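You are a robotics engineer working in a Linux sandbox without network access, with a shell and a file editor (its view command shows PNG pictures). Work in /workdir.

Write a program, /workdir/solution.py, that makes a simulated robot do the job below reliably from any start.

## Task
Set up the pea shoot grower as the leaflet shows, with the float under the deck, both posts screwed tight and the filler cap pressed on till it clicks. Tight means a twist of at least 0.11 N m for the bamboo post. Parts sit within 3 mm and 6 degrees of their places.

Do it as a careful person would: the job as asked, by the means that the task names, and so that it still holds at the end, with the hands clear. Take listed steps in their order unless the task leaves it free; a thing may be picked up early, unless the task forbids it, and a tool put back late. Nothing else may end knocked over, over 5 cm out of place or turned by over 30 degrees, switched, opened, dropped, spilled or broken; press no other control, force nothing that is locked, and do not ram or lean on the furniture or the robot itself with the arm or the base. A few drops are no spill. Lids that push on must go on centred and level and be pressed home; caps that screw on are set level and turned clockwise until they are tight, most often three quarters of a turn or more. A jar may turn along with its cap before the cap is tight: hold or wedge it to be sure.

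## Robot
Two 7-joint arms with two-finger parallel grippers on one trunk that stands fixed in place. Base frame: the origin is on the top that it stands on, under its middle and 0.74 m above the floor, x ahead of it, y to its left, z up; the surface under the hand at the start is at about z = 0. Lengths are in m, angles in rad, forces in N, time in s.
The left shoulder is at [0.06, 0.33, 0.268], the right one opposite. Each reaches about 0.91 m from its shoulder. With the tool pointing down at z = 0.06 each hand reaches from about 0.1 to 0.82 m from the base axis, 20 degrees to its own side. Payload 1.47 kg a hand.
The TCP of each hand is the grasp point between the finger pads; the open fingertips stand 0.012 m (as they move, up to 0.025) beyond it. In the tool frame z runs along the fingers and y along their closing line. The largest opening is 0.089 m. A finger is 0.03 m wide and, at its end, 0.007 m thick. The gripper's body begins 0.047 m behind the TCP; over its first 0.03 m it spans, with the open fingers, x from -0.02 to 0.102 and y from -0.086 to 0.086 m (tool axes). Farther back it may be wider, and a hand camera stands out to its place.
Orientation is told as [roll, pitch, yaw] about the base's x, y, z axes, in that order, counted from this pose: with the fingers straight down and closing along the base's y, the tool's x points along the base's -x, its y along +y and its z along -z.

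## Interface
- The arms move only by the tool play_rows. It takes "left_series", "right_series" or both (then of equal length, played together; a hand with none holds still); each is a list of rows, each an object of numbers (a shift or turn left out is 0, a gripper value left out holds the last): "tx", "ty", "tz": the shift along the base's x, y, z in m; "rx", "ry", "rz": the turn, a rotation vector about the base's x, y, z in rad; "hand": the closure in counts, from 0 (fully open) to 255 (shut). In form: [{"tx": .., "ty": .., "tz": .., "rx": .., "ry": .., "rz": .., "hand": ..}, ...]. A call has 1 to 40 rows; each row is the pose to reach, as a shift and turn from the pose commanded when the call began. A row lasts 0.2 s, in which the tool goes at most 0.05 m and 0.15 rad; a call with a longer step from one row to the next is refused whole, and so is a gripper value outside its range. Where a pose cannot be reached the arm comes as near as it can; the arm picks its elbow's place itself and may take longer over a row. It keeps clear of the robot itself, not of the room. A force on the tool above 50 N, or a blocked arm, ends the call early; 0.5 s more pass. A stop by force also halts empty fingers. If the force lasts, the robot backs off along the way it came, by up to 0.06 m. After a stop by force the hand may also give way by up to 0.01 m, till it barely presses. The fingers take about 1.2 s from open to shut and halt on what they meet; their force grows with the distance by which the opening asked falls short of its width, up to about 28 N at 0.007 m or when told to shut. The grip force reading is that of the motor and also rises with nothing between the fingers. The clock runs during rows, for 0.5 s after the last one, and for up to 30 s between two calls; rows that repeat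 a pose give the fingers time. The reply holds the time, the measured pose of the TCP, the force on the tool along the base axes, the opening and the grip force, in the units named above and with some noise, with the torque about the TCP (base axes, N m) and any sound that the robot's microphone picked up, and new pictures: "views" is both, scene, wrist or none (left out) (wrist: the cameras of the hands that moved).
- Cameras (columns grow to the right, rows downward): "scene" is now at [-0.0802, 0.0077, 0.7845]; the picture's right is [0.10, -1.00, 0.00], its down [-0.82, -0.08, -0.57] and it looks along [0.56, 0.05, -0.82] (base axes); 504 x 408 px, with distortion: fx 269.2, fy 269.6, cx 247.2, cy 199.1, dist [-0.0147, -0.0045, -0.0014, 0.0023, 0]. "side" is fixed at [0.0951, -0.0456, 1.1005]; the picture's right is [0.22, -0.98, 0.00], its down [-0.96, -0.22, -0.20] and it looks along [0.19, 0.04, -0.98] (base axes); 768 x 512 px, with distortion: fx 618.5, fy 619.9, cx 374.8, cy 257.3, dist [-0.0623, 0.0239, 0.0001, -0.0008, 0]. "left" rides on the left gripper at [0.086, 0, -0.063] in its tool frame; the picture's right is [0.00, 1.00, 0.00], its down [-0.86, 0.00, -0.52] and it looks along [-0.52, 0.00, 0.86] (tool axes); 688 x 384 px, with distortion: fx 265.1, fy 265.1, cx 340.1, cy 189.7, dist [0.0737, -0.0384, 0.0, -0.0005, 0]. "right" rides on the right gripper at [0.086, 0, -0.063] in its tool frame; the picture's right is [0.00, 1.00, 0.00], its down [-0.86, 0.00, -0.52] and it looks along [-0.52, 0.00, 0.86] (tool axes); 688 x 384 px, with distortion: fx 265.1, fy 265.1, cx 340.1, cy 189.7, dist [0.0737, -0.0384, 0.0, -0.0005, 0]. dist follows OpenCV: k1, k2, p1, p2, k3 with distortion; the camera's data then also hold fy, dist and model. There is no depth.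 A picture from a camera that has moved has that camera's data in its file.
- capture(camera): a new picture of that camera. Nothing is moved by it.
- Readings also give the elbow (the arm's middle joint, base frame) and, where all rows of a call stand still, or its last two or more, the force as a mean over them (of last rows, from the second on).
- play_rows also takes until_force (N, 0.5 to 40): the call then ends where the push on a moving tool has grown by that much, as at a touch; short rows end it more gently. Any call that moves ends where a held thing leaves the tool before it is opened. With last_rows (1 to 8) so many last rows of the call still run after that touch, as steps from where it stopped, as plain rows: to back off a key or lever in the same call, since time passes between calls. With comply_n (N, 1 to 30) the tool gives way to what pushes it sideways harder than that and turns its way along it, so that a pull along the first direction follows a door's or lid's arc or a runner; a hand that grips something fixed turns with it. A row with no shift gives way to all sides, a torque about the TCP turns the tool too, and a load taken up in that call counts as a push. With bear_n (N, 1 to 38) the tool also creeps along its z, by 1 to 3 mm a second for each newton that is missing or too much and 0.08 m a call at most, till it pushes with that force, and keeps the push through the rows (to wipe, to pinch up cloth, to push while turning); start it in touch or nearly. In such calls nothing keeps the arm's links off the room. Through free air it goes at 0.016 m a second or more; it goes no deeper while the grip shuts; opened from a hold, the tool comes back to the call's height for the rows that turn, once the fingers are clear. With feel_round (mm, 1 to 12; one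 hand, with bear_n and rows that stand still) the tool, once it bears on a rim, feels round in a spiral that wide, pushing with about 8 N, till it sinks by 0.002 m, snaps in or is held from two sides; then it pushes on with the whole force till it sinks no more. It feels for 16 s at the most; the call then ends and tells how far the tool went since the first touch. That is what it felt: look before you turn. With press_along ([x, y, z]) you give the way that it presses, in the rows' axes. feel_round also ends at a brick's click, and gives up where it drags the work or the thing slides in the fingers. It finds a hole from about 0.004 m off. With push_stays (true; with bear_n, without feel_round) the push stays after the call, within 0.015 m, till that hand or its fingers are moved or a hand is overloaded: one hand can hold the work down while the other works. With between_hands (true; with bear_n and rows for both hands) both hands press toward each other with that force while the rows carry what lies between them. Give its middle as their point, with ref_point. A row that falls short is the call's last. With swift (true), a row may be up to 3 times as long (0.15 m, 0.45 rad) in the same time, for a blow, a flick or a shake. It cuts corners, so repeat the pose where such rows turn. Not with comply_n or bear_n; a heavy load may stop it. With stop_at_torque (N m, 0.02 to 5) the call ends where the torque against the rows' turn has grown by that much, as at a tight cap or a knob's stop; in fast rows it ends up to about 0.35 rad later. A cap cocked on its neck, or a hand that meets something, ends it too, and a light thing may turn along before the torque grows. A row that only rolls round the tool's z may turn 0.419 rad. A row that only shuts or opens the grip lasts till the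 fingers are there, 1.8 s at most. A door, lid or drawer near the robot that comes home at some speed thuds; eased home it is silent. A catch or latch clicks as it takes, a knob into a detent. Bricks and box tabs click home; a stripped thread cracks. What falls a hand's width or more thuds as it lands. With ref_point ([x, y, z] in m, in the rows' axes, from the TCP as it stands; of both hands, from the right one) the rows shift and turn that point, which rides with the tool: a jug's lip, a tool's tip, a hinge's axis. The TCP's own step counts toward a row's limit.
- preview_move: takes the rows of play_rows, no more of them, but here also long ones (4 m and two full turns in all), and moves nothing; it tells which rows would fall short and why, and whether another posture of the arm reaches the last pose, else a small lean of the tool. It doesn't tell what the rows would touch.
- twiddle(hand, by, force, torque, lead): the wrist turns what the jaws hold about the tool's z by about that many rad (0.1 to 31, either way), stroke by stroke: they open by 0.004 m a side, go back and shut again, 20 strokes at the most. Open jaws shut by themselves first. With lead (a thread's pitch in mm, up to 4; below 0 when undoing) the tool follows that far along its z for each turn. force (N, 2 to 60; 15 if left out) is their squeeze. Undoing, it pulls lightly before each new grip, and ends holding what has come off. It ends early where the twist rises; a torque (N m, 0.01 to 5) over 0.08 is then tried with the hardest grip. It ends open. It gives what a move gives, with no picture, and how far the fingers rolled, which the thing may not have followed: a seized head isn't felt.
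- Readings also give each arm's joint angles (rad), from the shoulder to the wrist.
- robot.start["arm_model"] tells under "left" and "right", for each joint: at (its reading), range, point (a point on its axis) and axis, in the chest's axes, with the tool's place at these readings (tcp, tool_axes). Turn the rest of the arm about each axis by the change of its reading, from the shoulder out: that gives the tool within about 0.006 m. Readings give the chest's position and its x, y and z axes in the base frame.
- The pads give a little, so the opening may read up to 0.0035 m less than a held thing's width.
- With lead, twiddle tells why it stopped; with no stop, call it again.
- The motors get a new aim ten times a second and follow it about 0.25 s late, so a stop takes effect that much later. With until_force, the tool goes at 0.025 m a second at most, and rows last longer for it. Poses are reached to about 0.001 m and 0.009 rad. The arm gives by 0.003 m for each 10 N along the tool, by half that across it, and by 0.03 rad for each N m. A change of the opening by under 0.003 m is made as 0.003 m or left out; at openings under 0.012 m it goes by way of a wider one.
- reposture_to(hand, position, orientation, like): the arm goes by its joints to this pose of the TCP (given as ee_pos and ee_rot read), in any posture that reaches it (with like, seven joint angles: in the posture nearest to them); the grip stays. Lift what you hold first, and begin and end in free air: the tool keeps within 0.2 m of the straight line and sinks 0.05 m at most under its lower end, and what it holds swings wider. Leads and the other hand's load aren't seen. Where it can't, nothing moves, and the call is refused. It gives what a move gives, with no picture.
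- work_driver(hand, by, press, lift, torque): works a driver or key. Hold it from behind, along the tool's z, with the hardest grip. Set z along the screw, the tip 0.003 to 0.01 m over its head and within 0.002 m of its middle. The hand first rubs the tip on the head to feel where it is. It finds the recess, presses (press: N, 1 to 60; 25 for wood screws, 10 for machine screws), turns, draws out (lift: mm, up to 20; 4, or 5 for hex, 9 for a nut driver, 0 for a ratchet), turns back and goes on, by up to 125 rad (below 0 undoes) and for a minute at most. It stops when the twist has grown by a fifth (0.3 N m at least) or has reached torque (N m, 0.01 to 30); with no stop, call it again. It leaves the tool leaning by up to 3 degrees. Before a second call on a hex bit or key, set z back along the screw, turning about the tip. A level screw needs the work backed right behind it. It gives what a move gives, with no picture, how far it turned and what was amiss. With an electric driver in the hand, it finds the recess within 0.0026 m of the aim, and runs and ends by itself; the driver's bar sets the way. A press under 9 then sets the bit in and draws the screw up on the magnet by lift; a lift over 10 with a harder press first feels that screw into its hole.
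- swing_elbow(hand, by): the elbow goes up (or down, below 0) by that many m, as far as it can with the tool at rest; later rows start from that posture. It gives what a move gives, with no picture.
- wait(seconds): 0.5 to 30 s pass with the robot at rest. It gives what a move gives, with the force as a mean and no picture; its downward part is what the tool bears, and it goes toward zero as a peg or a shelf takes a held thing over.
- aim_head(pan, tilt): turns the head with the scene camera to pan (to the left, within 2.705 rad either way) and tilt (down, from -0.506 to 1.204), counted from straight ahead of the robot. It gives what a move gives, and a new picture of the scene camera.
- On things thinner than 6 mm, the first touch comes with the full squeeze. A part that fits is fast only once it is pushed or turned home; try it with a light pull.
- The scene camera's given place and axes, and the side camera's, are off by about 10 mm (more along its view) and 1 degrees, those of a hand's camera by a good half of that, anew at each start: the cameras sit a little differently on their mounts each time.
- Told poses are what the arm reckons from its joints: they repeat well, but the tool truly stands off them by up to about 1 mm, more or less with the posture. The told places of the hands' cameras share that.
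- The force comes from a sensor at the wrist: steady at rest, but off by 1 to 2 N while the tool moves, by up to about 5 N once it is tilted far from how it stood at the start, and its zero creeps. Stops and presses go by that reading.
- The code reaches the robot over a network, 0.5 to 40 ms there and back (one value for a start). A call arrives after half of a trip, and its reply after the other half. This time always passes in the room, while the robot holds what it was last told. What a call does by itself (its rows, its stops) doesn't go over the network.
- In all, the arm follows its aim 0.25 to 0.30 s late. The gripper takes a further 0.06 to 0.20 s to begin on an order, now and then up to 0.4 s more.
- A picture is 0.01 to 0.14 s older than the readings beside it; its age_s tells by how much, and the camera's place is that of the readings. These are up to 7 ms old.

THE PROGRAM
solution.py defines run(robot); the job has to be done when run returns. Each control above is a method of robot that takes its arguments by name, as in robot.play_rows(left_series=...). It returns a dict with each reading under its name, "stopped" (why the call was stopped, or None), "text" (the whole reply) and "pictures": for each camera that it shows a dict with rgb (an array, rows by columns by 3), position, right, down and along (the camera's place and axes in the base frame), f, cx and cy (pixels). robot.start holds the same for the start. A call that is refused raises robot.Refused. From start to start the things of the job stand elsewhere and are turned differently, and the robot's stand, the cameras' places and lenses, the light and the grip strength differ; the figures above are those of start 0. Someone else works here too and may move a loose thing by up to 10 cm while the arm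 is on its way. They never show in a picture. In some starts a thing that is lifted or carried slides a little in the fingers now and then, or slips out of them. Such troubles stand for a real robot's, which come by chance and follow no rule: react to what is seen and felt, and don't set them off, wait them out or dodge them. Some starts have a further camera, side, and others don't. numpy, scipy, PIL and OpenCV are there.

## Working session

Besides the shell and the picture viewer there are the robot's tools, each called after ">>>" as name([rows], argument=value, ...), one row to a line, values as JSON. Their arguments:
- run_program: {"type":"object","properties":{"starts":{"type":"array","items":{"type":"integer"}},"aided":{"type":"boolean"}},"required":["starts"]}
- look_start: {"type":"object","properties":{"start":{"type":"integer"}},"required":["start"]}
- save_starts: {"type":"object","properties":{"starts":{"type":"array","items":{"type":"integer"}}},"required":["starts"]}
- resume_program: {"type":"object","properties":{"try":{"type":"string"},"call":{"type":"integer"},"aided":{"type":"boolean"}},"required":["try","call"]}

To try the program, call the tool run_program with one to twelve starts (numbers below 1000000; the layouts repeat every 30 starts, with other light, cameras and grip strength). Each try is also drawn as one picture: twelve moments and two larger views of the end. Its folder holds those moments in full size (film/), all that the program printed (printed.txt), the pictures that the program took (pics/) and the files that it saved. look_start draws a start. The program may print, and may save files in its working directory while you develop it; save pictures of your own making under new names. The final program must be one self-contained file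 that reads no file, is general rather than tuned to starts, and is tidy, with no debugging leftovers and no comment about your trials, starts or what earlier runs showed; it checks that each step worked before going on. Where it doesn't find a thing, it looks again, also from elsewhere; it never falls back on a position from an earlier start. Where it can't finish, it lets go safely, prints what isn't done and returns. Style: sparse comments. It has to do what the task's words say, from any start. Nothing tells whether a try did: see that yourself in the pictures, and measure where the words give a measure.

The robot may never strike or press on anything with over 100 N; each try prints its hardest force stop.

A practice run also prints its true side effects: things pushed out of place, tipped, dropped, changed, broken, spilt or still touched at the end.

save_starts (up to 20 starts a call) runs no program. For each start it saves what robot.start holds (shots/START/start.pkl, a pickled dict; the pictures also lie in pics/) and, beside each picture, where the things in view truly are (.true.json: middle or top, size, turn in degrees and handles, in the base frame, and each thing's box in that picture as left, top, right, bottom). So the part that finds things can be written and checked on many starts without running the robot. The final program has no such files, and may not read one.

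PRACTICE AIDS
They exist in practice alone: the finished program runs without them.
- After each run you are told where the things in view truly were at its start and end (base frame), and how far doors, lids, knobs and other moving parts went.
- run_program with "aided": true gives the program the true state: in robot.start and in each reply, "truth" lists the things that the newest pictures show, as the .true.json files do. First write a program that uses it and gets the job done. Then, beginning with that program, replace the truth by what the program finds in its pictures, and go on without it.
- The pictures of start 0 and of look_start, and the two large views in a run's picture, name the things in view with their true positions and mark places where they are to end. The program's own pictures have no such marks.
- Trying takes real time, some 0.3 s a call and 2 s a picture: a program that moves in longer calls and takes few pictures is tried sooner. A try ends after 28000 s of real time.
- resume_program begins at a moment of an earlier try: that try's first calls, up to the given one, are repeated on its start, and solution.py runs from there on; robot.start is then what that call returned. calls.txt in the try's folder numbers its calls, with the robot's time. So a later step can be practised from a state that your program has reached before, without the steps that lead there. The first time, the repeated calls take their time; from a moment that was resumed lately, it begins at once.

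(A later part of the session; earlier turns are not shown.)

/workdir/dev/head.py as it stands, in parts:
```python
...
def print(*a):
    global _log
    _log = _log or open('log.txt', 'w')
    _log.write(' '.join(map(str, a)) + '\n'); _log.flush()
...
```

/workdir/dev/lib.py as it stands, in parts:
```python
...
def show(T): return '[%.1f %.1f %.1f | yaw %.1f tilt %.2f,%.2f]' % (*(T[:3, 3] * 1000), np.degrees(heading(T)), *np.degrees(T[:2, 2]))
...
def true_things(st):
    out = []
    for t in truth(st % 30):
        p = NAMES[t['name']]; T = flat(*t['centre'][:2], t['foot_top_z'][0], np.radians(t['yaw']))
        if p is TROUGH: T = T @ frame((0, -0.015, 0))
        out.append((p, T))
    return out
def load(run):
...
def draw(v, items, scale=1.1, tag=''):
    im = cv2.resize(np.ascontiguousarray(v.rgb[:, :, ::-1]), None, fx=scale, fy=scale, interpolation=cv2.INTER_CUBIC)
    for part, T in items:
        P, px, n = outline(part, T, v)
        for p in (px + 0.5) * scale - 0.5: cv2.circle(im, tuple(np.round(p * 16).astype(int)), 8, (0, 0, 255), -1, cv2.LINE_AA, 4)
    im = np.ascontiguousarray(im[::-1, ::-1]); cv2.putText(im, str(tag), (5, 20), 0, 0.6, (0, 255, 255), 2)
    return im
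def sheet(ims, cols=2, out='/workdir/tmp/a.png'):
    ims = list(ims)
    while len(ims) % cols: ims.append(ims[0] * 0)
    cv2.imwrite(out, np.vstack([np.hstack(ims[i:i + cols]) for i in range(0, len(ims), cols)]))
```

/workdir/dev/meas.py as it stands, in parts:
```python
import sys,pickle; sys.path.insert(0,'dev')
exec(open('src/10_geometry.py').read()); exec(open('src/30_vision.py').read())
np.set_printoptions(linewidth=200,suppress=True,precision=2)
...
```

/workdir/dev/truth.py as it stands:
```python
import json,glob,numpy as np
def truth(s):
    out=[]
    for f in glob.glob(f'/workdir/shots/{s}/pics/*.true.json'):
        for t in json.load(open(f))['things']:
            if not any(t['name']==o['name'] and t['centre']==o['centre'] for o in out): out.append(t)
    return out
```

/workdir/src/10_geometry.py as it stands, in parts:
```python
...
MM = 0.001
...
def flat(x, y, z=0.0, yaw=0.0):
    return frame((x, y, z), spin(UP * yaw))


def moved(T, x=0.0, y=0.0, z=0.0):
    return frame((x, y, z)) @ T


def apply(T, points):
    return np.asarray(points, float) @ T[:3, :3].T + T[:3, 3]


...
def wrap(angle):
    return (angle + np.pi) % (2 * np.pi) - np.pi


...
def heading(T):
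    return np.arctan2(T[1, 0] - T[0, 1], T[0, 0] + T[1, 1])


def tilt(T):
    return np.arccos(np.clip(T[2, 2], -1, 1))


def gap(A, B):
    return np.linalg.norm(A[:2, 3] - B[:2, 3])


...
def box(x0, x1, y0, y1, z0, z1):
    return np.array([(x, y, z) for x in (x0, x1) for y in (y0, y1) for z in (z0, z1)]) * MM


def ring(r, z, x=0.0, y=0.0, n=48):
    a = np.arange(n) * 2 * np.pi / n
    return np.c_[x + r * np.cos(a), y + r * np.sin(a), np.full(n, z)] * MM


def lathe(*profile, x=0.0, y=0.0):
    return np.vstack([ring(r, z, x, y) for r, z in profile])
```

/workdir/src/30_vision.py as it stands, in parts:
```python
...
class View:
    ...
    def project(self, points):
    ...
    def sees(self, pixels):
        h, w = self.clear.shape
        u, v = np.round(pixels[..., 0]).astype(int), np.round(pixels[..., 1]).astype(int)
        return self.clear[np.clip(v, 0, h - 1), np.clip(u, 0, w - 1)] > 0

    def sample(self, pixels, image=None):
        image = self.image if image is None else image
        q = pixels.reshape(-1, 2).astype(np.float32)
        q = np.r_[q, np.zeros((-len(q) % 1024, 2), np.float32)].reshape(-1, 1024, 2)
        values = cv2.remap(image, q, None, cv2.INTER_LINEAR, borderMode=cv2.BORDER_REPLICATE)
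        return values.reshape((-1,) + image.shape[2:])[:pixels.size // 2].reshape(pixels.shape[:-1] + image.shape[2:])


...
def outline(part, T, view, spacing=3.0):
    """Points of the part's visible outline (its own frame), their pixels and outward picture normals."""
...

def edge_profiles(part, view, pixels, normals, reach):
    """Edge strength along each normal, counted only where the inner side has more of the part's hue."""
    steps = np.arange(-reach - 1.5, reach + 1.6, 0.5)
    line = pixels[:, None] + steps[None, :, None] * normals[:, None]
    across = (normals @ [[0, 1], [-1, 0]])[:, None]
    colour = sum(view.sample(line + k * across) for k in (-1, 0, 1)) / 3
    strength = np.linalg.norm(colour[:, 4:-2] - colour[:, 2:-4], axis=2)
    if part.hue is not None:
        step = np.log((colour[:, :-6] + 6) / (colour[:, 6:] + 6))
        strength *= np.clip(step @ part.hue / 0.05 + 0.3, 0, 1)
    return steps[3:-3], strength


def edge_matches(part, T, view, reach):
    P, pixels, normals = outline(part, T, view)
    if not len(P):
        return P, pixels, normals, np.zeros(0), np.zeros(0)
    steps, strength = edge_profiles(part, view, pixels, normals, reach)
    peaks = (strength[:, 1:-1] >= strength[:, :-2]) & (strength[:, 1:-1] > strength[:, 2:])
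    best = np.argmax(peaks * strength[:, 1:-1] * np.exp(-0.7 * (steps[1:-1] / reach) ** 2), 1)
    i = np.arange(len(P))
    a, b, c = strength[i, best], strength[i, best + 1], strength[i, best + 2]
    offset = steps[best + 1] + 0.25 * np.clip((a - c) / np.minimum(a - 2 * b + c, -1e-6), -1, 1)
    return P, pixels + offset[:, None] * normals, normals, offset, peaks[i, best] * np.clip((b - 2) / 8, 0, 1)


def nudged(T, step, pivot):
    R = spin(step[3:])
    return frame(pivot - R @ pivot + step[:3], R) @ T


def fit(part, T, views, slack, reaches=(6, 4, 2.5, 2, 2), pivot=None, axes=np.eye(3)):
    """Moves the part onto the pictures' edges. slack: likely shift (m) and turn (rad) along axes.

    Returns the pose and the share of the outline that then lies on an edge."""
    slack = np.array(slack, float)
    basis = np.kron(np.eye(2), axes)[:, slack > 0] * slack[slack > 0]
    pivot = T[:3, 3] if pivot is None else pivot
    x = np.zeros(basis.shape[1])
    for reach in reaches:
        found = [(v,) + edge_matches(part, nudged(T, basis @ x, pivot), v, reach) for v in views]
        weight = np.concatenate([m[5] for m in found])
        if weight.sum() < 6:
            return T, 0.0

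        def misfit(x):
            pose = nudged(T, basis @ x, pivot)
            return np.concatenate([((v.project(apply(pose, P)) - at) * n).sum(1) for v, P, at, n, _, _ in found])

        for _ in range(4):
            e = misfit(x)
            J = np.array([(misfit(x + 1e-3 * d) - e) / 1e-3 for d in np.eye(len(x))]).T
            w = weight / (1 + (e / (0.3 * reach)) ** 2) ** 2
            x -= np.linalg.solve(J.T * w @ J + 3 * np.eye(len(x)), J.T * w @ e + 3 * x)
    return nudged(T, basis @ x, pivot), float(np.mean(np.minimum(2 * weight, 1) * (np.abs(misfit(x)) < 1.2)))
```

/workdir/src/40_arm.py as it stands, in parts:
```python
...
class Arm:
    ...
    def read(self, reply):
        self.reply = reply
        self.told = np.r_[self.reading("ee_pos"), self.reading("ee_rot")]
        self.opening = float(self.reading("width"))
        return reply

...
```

```bash
cd /workdir; python3 - <<'E'
import sys; sys.path.insert(0,'dev')
from truth import *
for s in range(30):
    for t in truth(s):
        if t['name'] not in ('grower trough','water float','pot deck','plant pot','seedling','seedling dome','bamboo rail','filler cap','bamboo post'): print(s,t)
E
sed -i "s/        p = NAMES\[t\['name'\]\]; T/        if t['name'] not in NAMES: continue\n        p = NAMES[t['name']]; T/" dev/lib.py; python3 tmp/c1.py | tail -10
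```

```text
26 {'name': 'grower leaflet', 'centre': [0.646, -0.11, 0.133], 'size': [0.42, 0.193, 0.265], 'yaw': -91.0, 'tilt': 0, 'foot_top_z': [0.0, 0.265], 'box': [266, -12, 537, 153]}
trough 24 [-0.47 -0.4  -0.35] [-0.3  -0.24 -0.17] [-0.31 -0.07  0.19]
deck 37 [-0.18 -0.14 -0.13] [-0.31 -0.26 -0.23] [0.22 0.31 0.5 ]
rail 16 [0.05 0.07 0.11] [0.09 0.18 0.28] [-0.37 -0.06  0.21]
float 18 [0.4  0.69 0.91] [-0.38 -0.29 -0.15] [-1.02 -0.85 -0.42]
filler cap 21 [-0.67 -0.56 -0.31] [-0.86 -0.74 -0.6 ] [-0.6 -0.3  0.1]
post 18 [0.03 0.09 0.14] [0.12 0.19 0.26] [-0.68 -0.55  0.05]
pot 166 [-0.26 -0.16 -0.07] [-0.43 -0.32 -0.25] [-2.83 -1.95 -1.13]
seedling 57 [-0.03  0.05  0.11] [-0.23 -0.11  0.01] [-1.64 -0.93 -0.48]
dome 52 [-0.64 -0.57 -0.48] [0.16 0.52 0.62] [-0.43 -0.22  0.06]
tray 81 [-0.44 -0.15  0.01] [-0.61 -0.31 -0.04] [-2.14 -0.63  0.06]
```

```bash
cd /workdir; cat > src/20_parts.py <<'E'


class Part:
    """A part's shape as convex solids and upright holes (mm), and its looks.

    colour: log R/G, log G/B and log brightness of the first solid against the table's wood.
    hue: the direction in log RGB in which the part exceeds what is around it.
    ways: in how many turns about its axis it is the same; faint: solids without a clear outline."""

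    def __init__(self, name, solids, colour, spread, hue, ways=24, holes=(), faint=(), lowest=-1):
        self.name, self.solids, self.holes, self.faint, self.lowest, self.ways = name, solids, holes, faint, lowest, ways
        self.colour, self.spread, self.hue = np.array(colour), np.array(spread), np.array(hue, float)
        self.corners = np.vstack(solids)
        self.height = self.corners[:, 2].max()
        self.round = ways > 2
        self.cloud = thinned(np.vstack([edge_points(s) for s in solids]))
        self.inner, self.outer = probe_points(self)


def edge_points(solid):
    hull = ConvexHull(solid)
    points = []
    for i, (face, others) in enumerate(zip(hull.simplices, hull.neighbors)):
        for k in np.flatnonzero((others > i) & (hull.equations[others, :3] @ hull.equations[i, :3] < 0.9999)):
            a, b = solid[np.delete(face, k)]
            points.append(np.linspace(a, b, 2 + int(np.linalg.norm(a - b) / 0.004)))
    return np.vstack(points)


def thinned(points, cell=0.004):
    return points[np.unique(np.round(points / cell), axis=0, return_index=True)[1]]


def probe_points(part):
    """Points that should show the part's colour, and points beside it that should not."""
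    inner, outer = [], []
    for solid in part.solids if part.lowest > 0 else part.solids[:1]:
        middle, half = (solid.max(0) + solid.min(0)) / 2, np.ptp(solid, axis=0) / 2
        points = edge_points(solid)
        points = points[points[:, 2] >= (part.lowest * MM if part.round else solid[:, 2].max())] - middle
        points = points[np.random.default_rng(0).integers(len(points), size=20 if inner else 50)]
        inner.append(middle + points * np.maximum(0.2, 1 - np.array([3, 3, 2 * part.round]) * MM / half))
        outer.append(middle + points * (1 + np.array([6, 6, 0]) * MM / half))
    for x, y, r, _, top in part.holes:
        inner.append(ring(r + 4, top, x, y, int(r / 3) + 1))
        outer.append(ring(max(r - 6, 0), top, x, y, int(r / 3) + 1))
    return np.vstack(inner), np.vstack(outer)


POT_SEATS = [(x, 14.0) for x in (-77.5, 0.0, 77.5)]
STUDS = [(x, 72.8) for x in (-100.0, 100.0)]
STEM, NECK = (38.8, -32.0), (-38.8, -30.5)

TROUGH = Part("trough", [box(-127.7, 127.7, -57.7, 57.7, 0, 70), box(85, 114.7, 53, 87.7, 0, 69), box(-114.7, -85, 53, 87.7, 0, 69)],
              (-0.40, -0.22, -0.3), (0.1, 0.12, 0.8), (-1, 1, 0), ways=1, lowest=60)
TROUGH.cloud = np.vstack([TROUGH.cloud, edge_points(box(-122, 122, -52, 52, 60, 70))] + [ring(4, 85, x, y, 6) for x, y in STUDS])
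DECK = Part("deck", [box(-120.8, 120.8, -50.8, 50.8, 0, 4), lathe((11, 4), (11, 22), x=NECK[0], y=NECK[1])],
            (-0.14, -0.26, 0.3), (0.1, 0.12, 0.45), (1, 0.5, 0), ways=1, faint=(1,),
            holes=[(x, y, 23.3, 0, 4) for x, y in POT_SEATS] + [(*STEM, 5.5, 0, 4), (*NECK, 8.6, 22, 22)])
RAIL = Part("rail", [box(-115.8, 115.8, -11.8, 11.8, 0, 12)], (0.08, 0.2, -0.1), (0.1, 0.15, 0.6), (1, 0, -0.5), ways=2,
            holes=[(x, 0, 5.4, 12, 12) for x, _ in STUDS])
FLOAT = Part("float", [lathe((2.5, 24), (2.5, 78), (1, 82)), lathe((11.8, 0), (11.8, 22.5))],
             (0.72, -0.28, -0.8), (0.3, 0.22, 0.6), (1, 0, 0))
CAP = Part("filler cap", [lathe((15.4, 0), (15.4, 15))], (-0.62, -0.78, -0.4), (0.15, 0.14, 0.6), (-1, 0, 1))
POST = Part("post", [lathe((10.9, 0), (10.9, 114)), lathe((4.5, 114), (4.5, 128), (2.5, 132))],
            (0.1, 0.2, -0.4), (0.1, 0.15, 0.6), (1, 0, -1))
POT = Part("pot", [lathe((16.4, 0), (21.3, 45)), lathe((26.9, 45), (26.9, 55), (26, 56))],
           (-0.16, -0.32, -2.0), (0.16, 0.2, 0.7), (-0.3, -0.3, -0.4))
SEEDLING = Part("seedling", [lathe((12, 0), (18, 46), (16, 50)), lathe((3, 50), (14, 68), (8, 75))],
                (0.07, -0.1, -1.0), (0.12, 0.16, 0.5), (1, -1, 0), faint=(1,))
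DOME = Part("dome", [lathe((7, 65), (8.8, 76.5), (7.3, 78)), lathe((30.5, 0), (30.5, 45), (21.5, 64))],
            (-0.57, 0.48, -0.2), (0.14, 0.25, 0.5), (0, 1, -1), faint=(1,))
E
cat > src/32_search.py <<'E'


def tones(rgb):
    r, g, b = np.moveaxis(np.log(rgb + 4), -1, 0)
    return np.stack([r - g, g - b, (r + g + b) / 3], -1)


def wood_tone(views):
    """The table's colour, against which the parts' colours are given."""
    table = np.mgrid[0.05:0.6:0.01, -0.65:0.65:0.01, 0:1].reshape(3, -1).T
    seen = np.vstack([tones(v.sample(p[v.sees(p)])) for v in views for p in [v.project(table)]])
    warmth = seen[:, 0] + seen[:, 1]
    return np.median(seen[warmth >= np.percentile(warmth, 65)], 0)


def likeness(part, view):
    return (1 + (((tones(view.image) - view.wood - part.colour) / part.spread) ** 2).sum(-1) / 6).astype(np.float32) ** -3


def colour_score(part, T, views):
    means = []
    for points in (part.inner, part.outer):
        pixels = [v.project(apply(T, points)) for v in views]
        values = np.concatenate([v.sample(p, likeness(part, v))[v.sees(p)] for v, p in zip(views, pixels)])
        means.append(values.sum() / (len(values) + 5))
    return means[0] - 0.7 * means[1]


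def colour_peaks(part, views, rests, area, count, cell=0.0025):
    """The poses, from rests shifted over area (x0, x1, y0, y1), at which the colours suit the part best."""
    pad = int(np.abs(part.corners).max() * 1.15 / cell) + 4
    xs, ys = (np.arange(area[i] - pad * cell, area[i + 1] + pad * cell, cell) for i in (0, 2))
    nx, ny = len(xs) - 2 * pad, len(ys) - 2 * pad
    maps, layers = [likeness(part, v) for v in views], {}

    def layer(z):
        if z not in layers:
            plane = np.stack(np.broadcast_arrays(xs[:, None], ys, z * MM), -1)
            pixels = [v.project(plane) for v in views]
            layers[z] = sum(np.float32([v.sample(p, m), np.ones(p.shape[:2])] * v.sees(p)) for v, p, m in zip(views, pixels, maps))
        return layers[z]

    def mean(points):
        total = np.zeros((2, nx, ny), np.float32)
        for (i, j), z in zip(np.round(points[:, :2] / cell).astype(int) + pad, np.round(points[:, 2] / 0.006) * 6):
            total += layer(z)[:, i:i + nx, j:j + ny]
        return total[0] / (total[1] + 0.15 * len(points))

    scores = np.array([mean(apply(T, part.inner)) - 0.7 * mean(apply(T, part.outer)) for T in rests])
    best, peaks = scores.max(0), []
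    for _ in range(count):
        i, j = np.unravel_index(np.argmax(best), best.shape)
        if best[i, j] < 0.08:
            break
        peaks.append(moved(rests[np.argmax(scores[:, i, j])], xs[i + pad], ys[j + pad]))
        best[max(i - 7, 0):i + 8, max(j - 7, 0):j + 8] = 0
    return peaks


def standing(part, z):
    return [flat(0, 0, z, yaw) for yaw in ([0] if part.round else np.arange(0, 2 * np.pi / part.ways, 0.07))]


def search(part, views, rests, area, count=1):
    """Finds up to count parts of a kind in the views, the surest first."""
    found = []
    for T in colour_peaks(part, views, rests, area, count + 3):
        guesses = [T, T @ flat(0, 0, 0, np.pi)] if part.ways == 1 else [T]
        for T in guesses:
            turn = 0.0 if part.round and tilt(T) < 0.3 else 0.06
            T, share = fit(part, T, views, [0.008, 0.008, 0.002 * (len(views) > 1), 0, 0, turn], (9, 6, 4, 2.5, 2))
            colour = colour_score(part, T, views)
            print('    cand', part.name, show(T), 'share %.2f colour %.2f' % (share, colour))  #D
            if share > 0.45 and colour > 0.15:
                found.append((share + colour, T))
    poses = []
    for _, T in sorted(found, key=lambda f: -f[0]):
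        if all(gap(T, other) > 0.022 for other in poses):
            poses.append(T)
    return poses[:count]
E
cat > tmp/c2.py <<'E'
exec(open('dev/lib.py').read())
_fit=fit; LOG=[]
def fit(*a,**k):
    r=_fit(*a,**k); LOG.append((r[0],r[1],colour_score(a[0],r[0],a[2]))); return r
def report(part,V,z,area,n,st):
    LOG.clear(); t=time.time(); P=search(part,V,standing(part,z),area,n); t=time.time()-t
    tt=[T for p,T in true_things(st) if p is part]
    ok=lambda T:any(gap(T,U)<.004 and (part.round or abs(wrap((heading(T)-heading(U))*part.ways))<.1) for U in tt)
    good=[(round(s,2),round(float(c),2)) for T,s,c in LOG if ok(T)]; bad=sorted([(round(s,2),round(float(c),2)) for T,s,c in LOG if not ok(T)],key=lambda x:-sum(x))[:2]
    print(st,part.name,'%.1fs'%t,len(P),all(map(ok,P)),good,'BAD',bad,*[(T[:3,3]-min(tt,key=lambda U:gap(T,U))[:3,3])*1000 for T in P])
for run in sys.argv[1:]:
    st=int(run.split('start')[1]); V=load(run)
    for side,k in (('l',0),('r',10)):
        w=wood_tone([V[k+i] for i in (0,8,9)])
        for v in V[k:k+10]: v.wood=w
    report(TROUGH,[V[0]],0,(.15,.5,-.25,.3),1,st); report(TROUGH,[V[10]],0,(.15,.5,-.25,.3),1,st)
    for p,z,n in ((DECK,.02,1),(RAIL,.012,1),(FLOAT,.004,1),(CAP,.004,1),(POST,.004,2)): report(p,V[8:10],z,(.12,.58,.0,.66),n,st)
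    for p in (POT,SEEDLING,DOME): report(p,V[18:20],.004,(.12,.58,-.62,.02),3,st)
E
python3 tmp/c2.py 010_start1 010_start19 010_start27
```

```text
1 trough 0.7s 1 True [(0.92, 0.62)] BAD [(0.67, 0.41), (0.63, 0.32)] [ 0.03 -1.47  0.  ]
1 trough 0.7s 1 False [] BAD [(0.84, 0.55), (0.7, 0.34)] [4.13 0.38 0.  ]
1 deck 1.4s 1 True [(0.99, 0.87)] BAD [(0.64, 0.51), (0.59, 0.54)] [ 0.63 -1.34  2.79]
1 rail 0.6s 1 True [(0.86, 0.7)] BAD [(0.56, 0.56), (0.58, 0.53)] [ 1.25 -0.81  0.44]
1 float 0.4s 1 True [(0.57, 0.41)] BAD [(0.21, 0.15), (0.13, 0.01)] [ 1.2  -1.03 -0.06]
1 filler cap 0.2s 1 True [(0.88, 0.26)] BAD [(0.14, 0.08)] [ 1.27 -0.6  -0.13]
1 post 0.8s 2 True [(0.92, 0.49), (0.88, 0.47)] BAD [(0.38, 0.35), (0.29, 0.33)] [ 0.94 -1.53  0.04] [ 0.55 -1.14  0.02]
1 pot 0.7s 3 True [(0.78, 0.23), (0.91, 0.24), (0.93, 0.26)] BAD [(0.29, 0.16), (0.25, 0.16)] [-0.48 -0.56 -0.43] [ 0.31 -0.78 -0.43] [-0.18 -0.51 -0.05]
1 seedling 0.7s 3 True [(1.0, 0.37), (1.0, 0.39), (1.0, 0.36)] BAD [(0.38, 0.16), (0.2, 0.16)] [ 0.06 -0.13  0.24] [ 0.25 -0.69 -0.  ] [ 0.39 -1.06  0.04]
1 dome 0.6s 0 True [(0.0, 0.77), (0.0, 0.78), (0.0, 0.71)] BAD [(0.0, 0.16), (0.0, 0.14)]
19 trough 0.6s 1 True [(0.97, 0.67)] BAD [(0.75, 0.43), (0.87, 0.08)] [-0.41 -0.51  0.  ]
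19 trough 0.6s 1 False [] BAD [(0.74, 0.34), (0.85, 0.09)] [ 4.62 -3.5   0.  ]
19 deck 1.2s 1 True [(0.99, 0.73)] BAD [(0.61, 0.45), (0.46, 0.56)] [-0.68 -1.63  1.25]
19 rail 0.5s 1 True [(0.99, 0.79)] BAD [(0.69, 0.62), (0.67, 0.6)] [-0.53 -0.33 -0.84]
19 float 0.5s 1 True [(0.77, 0.53)] BAD [(0.24, 0.23), (0.26, 0.21)] [-1.28 -0.75 -0.18]
19 filler cap 0.4s 1 True [(0.93, 0.32)] BAD [(0.25, 0.1), (0.16, 0.18)] [ 0.52 -0.9  -0.14]
19 post 0.8s 2 True [(1.0, 0.48), (1.0, 0.48)] BAD [(0.58, 0.49), (0.46, 0.45)] [-0.65 -1.03 -0.45] [-0.45 -0.75 -0.55]
19 pot 0.7s 3 True [(1.0, 0.31), (0.86, 0.2), (0.91, 0.25), (0.87, 0.2)] BAD [(0.34, 0.27), (0.3, 0.25)] [-0.01 -0.15 -0.17] [-0.08  0.3  -0.22] [ 0.29 -0.45  0.65]
19 seedling 0.7s 3 True [(1.0, 0.37), (1.0, 0.36), (0.97, 0.36), (0.97, 0.36)] BAD [(0.33, 0.18), (0.31, 0.13)] [-0.15  0.44  0.2 ] [0.19 0.39 0.11] [-2.37  1.58 -1.21]
19 dome 0.6s 0 True [(0.0, 0.68), (0.0, 0.65)] BAD [(0.0, 0.67), (0.0, 0.19)]
27 trough 0.6s 1 True [(0.83, 0.72)] BAD [(0.59, 0.37), (0.38, 0.43)] [-1.59  0.57  0.  ]
27 trough 0.5s 1 True [(0.76, 0.63)] BAD [(0.74, 0.38), (0.41, 0.43)] [2.59 1.85 0.  ]
27 deck 1.3s 1 True [(0.97, 0.79)] BAD [(0.58, 0.5), (0.49, 0.58)] [-0.5  -0.41 -0.56]
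27 rail 0.6s 1 True [(0.77, 0.63)] BAD [(0.59, 0.52), (0.6, 0.5)] [-0.97  1.    6.39]
27 float 0.5s 1 True [(0.6, 0.48)] BAD [(0.22, 0.08), (0.26, 0.02)] [-1.42 -0.16 -0.23]
27 filler cap 0.1s 1 True [(0.96, 0.17)] BAD [] [-0.65  0.15 -0.5 ]
27 post 0.8s 2 True [(1.0, 0.54), (0.99, 0.5)] BAD [(0.49, 0.4), (0.46, 0.35)] [-1.49  1.4  -1.29] [-1.91  1.89 -2.1 ]
27 pot 0.7s 3 True [(0.88, 0.32), (0.98, 0.32), (0.89, 0.31)] BAD [(0.19, 0.27), (0.19, 0.25)] [ 1.09  1.09 -0.75] [ 0.28  0.15 -0.22] [ 0.73  0.61 -0.64]
27 seedling 0.7s 3 True [(0.96, 0.42), (1.0, 0.4), (1.0, 0.31), (1.0, 0.3)] BAD [(0.28, 0.21), (0.11, 0.18)] [ 1.27 -0.18  0.38] [ 0.9  -0.56  0.55] [1.42 0.2  0.16]
27 dome 0.6s 0 True [(0.0, 0.85), (0.0, 0.77), (0.0, 0.62)] BAD [(0.0, 0.2), (0.0, 0.19)]
```

```bash
cd /workdir; cat > tmp/c3.py <<'E'
exec(open('dev/lib.py').read())
ims=[]
for run in sys.argv[1:]:
    st=int(run.split('start')[1]); V=load(run)
    T0=[T for p,T in true_things(st) if p is TROUGH][0]
    for k in (0,10):
        V[k].wood=wood_tone([V[k]])
        T=search(TROUGH,[V[k]],standing(TROUGH,0),(.15,.5,-.25,.3))[0]
        T1,s=fit(TROUGH,T0,[V[k]],[.003,.003,0,0,0,.02],(3,2,2))
        T2,s2=fit(TROUGH,T0,[V[k]],[.003,.003,.003,0,0,.02],(3,2,2,2))
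        print(show(T0),show(T),show(T1),s,show(T2),s2)
        ims.append(draw(V[k],[(TROUGH,T)],2)[150:768,300:1076])
sheet(ims)
E
python3 tmp/c3.py 010_start1 010_start19
```

```text
[344.3 34.4 0.0 | yaw 25.0 tilt 0.00,0.00] [344.4 32.9 0.0 | yaw 24.6 tilt 0.00,0.00] [344.4 32.9 0.0 | yaw 24.6 tilt 0.00,0.00] 0.9310238361358643 [344.3 32.9 0.3 | yaw 24.7 tilt 0.00,0.00] 0.9311637878417969
[344.3 34.4 0.0 | yaw 25.0 tilt 0.00,0.00] [348.5 34.8 0.0 | yaw 24.7 tilt 0.00,0.00] [344.5 33.0 0.0 | yaw 24.7 tilt 0.00,0.00] 0.9846938848495483 [344.6 33.0 0.9 | yaw 24.7 tilt 0.00,0.00] 0.9847715497016907
[306.2 157.0 0.0 | yaw -3.0 tilt 0.00,0.00] [305.8 156.5 0.0 | yaw -2.4 tilt 0.00,0.00] [305.8 156.5 0.0 | yaw -2.5 tilt 0.00,0.00] 0.9771667122840881 [305.6 157.2 -1.0 | yaw -2.5 tilt 0.00,0.00] 0.9848484992980957
[306.2 157.0 0.0 | yaw -3.0 tilt 0.00,0.00] [310.8 153.5 0.0 | yaw -2.6 tilt 0.00,0.00] [306.9 159.3 0.0 | yaw -2.5 tilt 0.00,0.00] 0.8936170339584351 [307.2 158.3 1.1 | yaw -2.6 tilt 0.00,0.00] 0.8848921060562134
```

View /workdir/tmp/a.png

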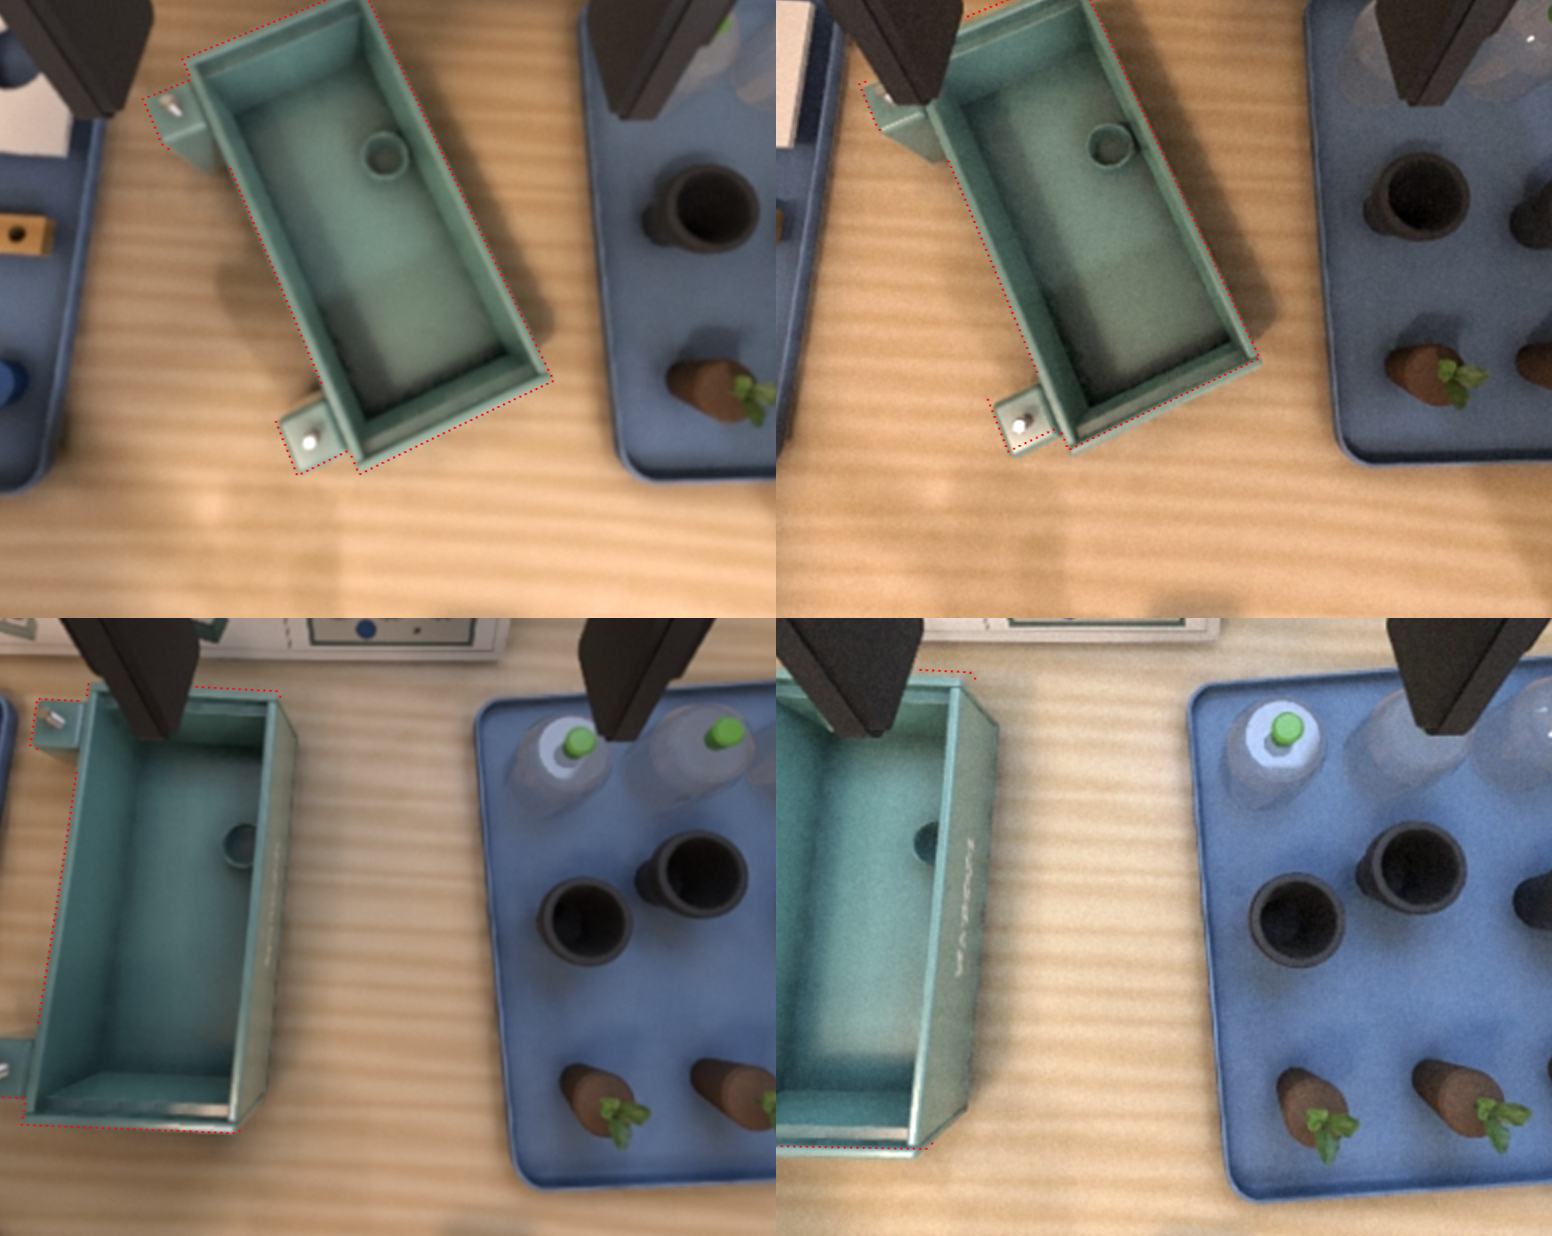

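```bash
cd /workdir; python3 - <<'E'
import re
s=open('src/30_vision.py').read()
a=s.index('def edge_profiles'); b=s.index('def nudged')
s=s[:a]+'''def edge_matches(part, T, view, reach):
    """For each outline point, the nearby edge whose inner side has more of the part's hue, and its weight."""
    P, pixels, normals = outline(part, T, view)
    if not len(P):
        return P, pixels, normals, np.zeros(0)
    steps = np.arange(-reach - 1.5, reach + 1.6, 0.5)
    line = pixels[:, None] + steps[None, :, None] * normals[:, None]
    across = (normals @ [[0, 1], [-1, 0]])[:, None]
    colour = sum(view.sample(line + k * across) for k in (-1, 0, 1)) / 3
    slope = np.linalg.norm(colour[:, 3:-1] - colour[:, 1:-3], axis=2)
    before, here, after = slope[:, :-2], slope[:, 1:-1], slope[:, 2:]
    tint = np.log((colour[:, :-6] + 6) / (colour[:, 6:] + 6)) @ part.hue
    strength = here * (here >= before) * (here > after) * np.clip(tint / 0.3, 0, 1)
    best = np.arange(len(P)), np.argmax(strength * np.exp(-0.7 * (steps[3:-3] / reach) ** 2), 1)
    between = (before - after)[best] / np.minimum((before - 2 * here + after)[best], -1e-6)
    offset = steps[3 + best[1]] + 0.25 * np.clip(between, -1, 1)
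    return P, pixels + offset[:, None] * normals, normals, np.clip((strength[best] - 1) / 5, 0, 1)


'''+s[b:]
s=s.replace("m[5] for m in found","m[4] for m in found").replace("for v, P, at, n, _, _ in found","for v, P, at, n, _ in found")
open('src/30_vision.py','w').write(s)
s=open('src/20_parts.py').read()
s=s.replace('''ways: in how many turns about its axis it is the same; faint: solids without a clear outline."""''','''ways: in how many turns about its axis it is the same.
    faint: the solids that show no clear outline; glass: further ones that hide nothing."""''')
s=s.replace("faint=(), lowest=-1):","faint=(), glass=(), lowest=-1):").replace("self.corners = np.vstack(solids)","self.bulk = solids + list(glass)\n        self.corners = np.vstack(self.bulk)").replace("for s in solids]))\n        self.inner","for s in self.bulk]))\n        self.inner")
s=s.replace('''[lathe((7, 65), (8.8, 76.5), (7.3, 78)), lathe((30.5, 0), (30.5, 45), (21.5, 64))],
            (-0.57, 0.48, -0.2), (0.14, 0.25, 0.5), (0, 1, -1), faint=(1,))''','''[lathe((7, 65), (8.8, 76.5), (7.3, 78))], (-0.57, 0.48, -0.2), (0.14, 0.25, 0.5), (0, 1, -1),
            glass=[lathe((30.5, 0), (30.5, 45), (21.5, 64))])''')
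open('src/20_parts.py','w').write(s)
E
python3 tmp/c2.py 010_start1 010_start19 010_start27 | cut -c1-200
```

```text
1 trough 0.7s 1 True [(0.92, 0.62)] BAD [(0.72, 0.43), (0.54, 0.39)] [ 0.03 -1.47  0.  ]
1 trough 0.7s 1 True [(0.98, 0.6)] BAD [(0.77, 0.4), (0.62, 0.36)] [ 0.1  -1.47  0.  ]
1 deck 1.3s 1 True [(0.99, 0.87)] BAD [(0.62, 0.51), (0.57, 0.54)] [ 0.63 -1.34  2.79]
1 rail 0.6s 1 True [(0.86, 0.7)] BAD [(0.56, 0.56), (0.57, 0.53)] [ 1.24 -0.81  0.47]
1 float 0.4s 1 True [(0.5, 0.41)] BAD [(0.12, 0.16), (0.13, 0.01)] [ 1.1  -1.03 -0.11]
1 filler cap 0.2s 1 True [(0.9, 0.26)] BAD [(0.12, 0.09)] [ 1.25 -0.55 -0.19]
1 post 0.8s 2 True [(0.9, 0.49), (0.84, 0.47)] BAD [(0.31, 0.35), (0.2, 0.34)] [ 0.93 -1.5  -0.02] [ 0.55 -1.13 -0.02]
1 pot 0.7s 3 True [(0.77, 0.23), (0.85, 0.24), (0.91, 0.26)] BAD [(0.3, 0.16), (0.26, 0.16)] [-0.48 -0.55 -0.43] [ 0.31 -0.79 -0.44] [-0.18 -0.51 -0.03]
1 seedling 0.7s 3 True [(1.0, 0.37), (1.0, 0.39), (1.0, 0.36)] BAD [(0.15, 0.15), (0.09, 0.12)] [ 0.05 -0.12  0.25] [ 0.26 -0.69 -0.  ] [ 0.41 -1.08  0.03]
1 dome 0.5s 3 True [(1.0, 0.79), (1.0, 0.78), (1.0, 0.68)] BAD [(0.45, 0.15), (0.4, 0.14)] [-0.49 -1.3   0.2 ] [-0.22 -0.98  0.17] [-0.67 -0.82  0.09]
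19 trough 0.6s 1 True [(0.96, 0.67)] BAD [(0.77, 0.43), (0.81, 0.38)] [-0.4 -0.5  0. ]
19 trough 0.7s 1 False [] BAD [(0.69, 0.34), (0.82, 0.09)] [ 4.63 -3.5   0.  ]
19 deck 1.4s 1 True [(0.99, 0.73)] BAD [(0.6, 0.45), (0.46, 0.56)] [-0.68 -1.63  1.25]
19 rail 0.6s 1 True [(0.99, 0.79)] BAD [(0.7, 0.62), (0.66, 0.6)] [-0.54 -0.34 -0.86]
19 float 0.6s 1 True [(0.68, 0.53)] BAD [(0.24, 0.22), (0.22, 0.23)] [-1.29 -0.71 -0.19]
19 filler cap 0.5s 1 True [(0.98, 0.32)] BAD [(0.39, 0.07), (0.2, 0.1)] [ 0.64 -0.97 -0.17]
19 post 0.9s 2 True [(0.99, 0.48), (1.0, 0.48)] BAD [(0.51, 0.49), (0.44, 0.46)] [-0.66 -1.03 -0.45] [-0.46 -0.74 -0.55]
19 pot 0.7s 3 True [(1.0, 0.31), (0.84, 0.2), (0.91, 0.25), (0.84, 0.2)] BAD [(0.25, 0.25), (0.21, 0.26)] [-0.01 -0.15 -0.17] [-0.08  0.3  -0.22] [ 0.28 -0.44  0.64]
19 seedling 0.8s 3 True [(1.0, 0.37), (1.0, 0.36), (0.88, 0.36), (0.88, 0.36)] BAD [(0.3, 0.17), (0.15, 0.16)] [-0.15  0.44  0.2 ] [0.18 0.4  0.11] [-2.39  1.63 -1.2 ]
19 dome 0.7s 3 True [(1.0, 0.63), (1.0, 0.68), (1.0, 0.62)] BAD [(0.53, 0.11), (0.4, 0.16)] [-0.19 -0.02  0.02] [ 0.5  -0.42 -0.11] [-0.33 -0.31 -0.31]
27 trough 0.7s 1 True [(0.83, 0.72)] BAD [(0.58, 0.44), (0.33, 0.43)] [-1.59  0.57  0.  ]
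27 trough 0.7s 1 True [(0.93, 0.69)] BAD [(0.77, 0.41), (0.37, 0.43)] [-1.07  1.03  0.  ]
27 deck 1.3s 1 True [(0.97, 0.79)] BAD [(0.58, 0.5), (0.47, 0.58)] [-0.5  -0.41 -0.55]
27 rail 0.6s 1 True [(0.78, 0.63)] BAD [(0.57, 0.52), (0.58, 0.5)] [-0.99  0.8   6.53]
27 float 0.5s 0 True [(0.44, 0.5)] BAD [(0.14, 0.17), (0.19, 0.02)]
27 filler cap 0.1s 1 True [(0.98, 0.17)] BAD [] [-0.67  0.11 -0.48]
27 post 0.8s 2 True [(1.0, 0.54), (0.99, 0.5), (0.99, 0.54), (0.8, 0.51)] BAD [(0.24, 0.28)] [-1.48  1.38 -1.3 ] [-1.91  1.9  -2.12]
27 pot 0.7s 3 True [(0.87, 0.32), (0.92, 0.32), (0.85, 0.31)] BAD [(0.2, 0.27), (0.13, 0.27)] [ 1.08  1.1  -0.79] [ 0.3   0.17 -0.13] [ 0.72  0.6  -0.72]
27 seedling 0.7s 3 True [(0.96, 0.42), (1.0, 0.4), (0.98, 0.31), (0.98, 0.3)] BAD [(0.26, 0.2), (0.11, 0.19)] [ 1.27 -0.18  0.38] [ 0.9  -0.56  0.55] [1.46 0.21 0.13]
27 dome 0.7s 3 True [(0.97, 0.87), (0.98, 0.75), (0.96, 0.6)] BAD [(0.59, 0.2), (0.57, 0.15)] [ 0.45  0.89 -0.25] [ 0.03  0.44 -0.02] [-0.21 -0.75 -0.01]
```

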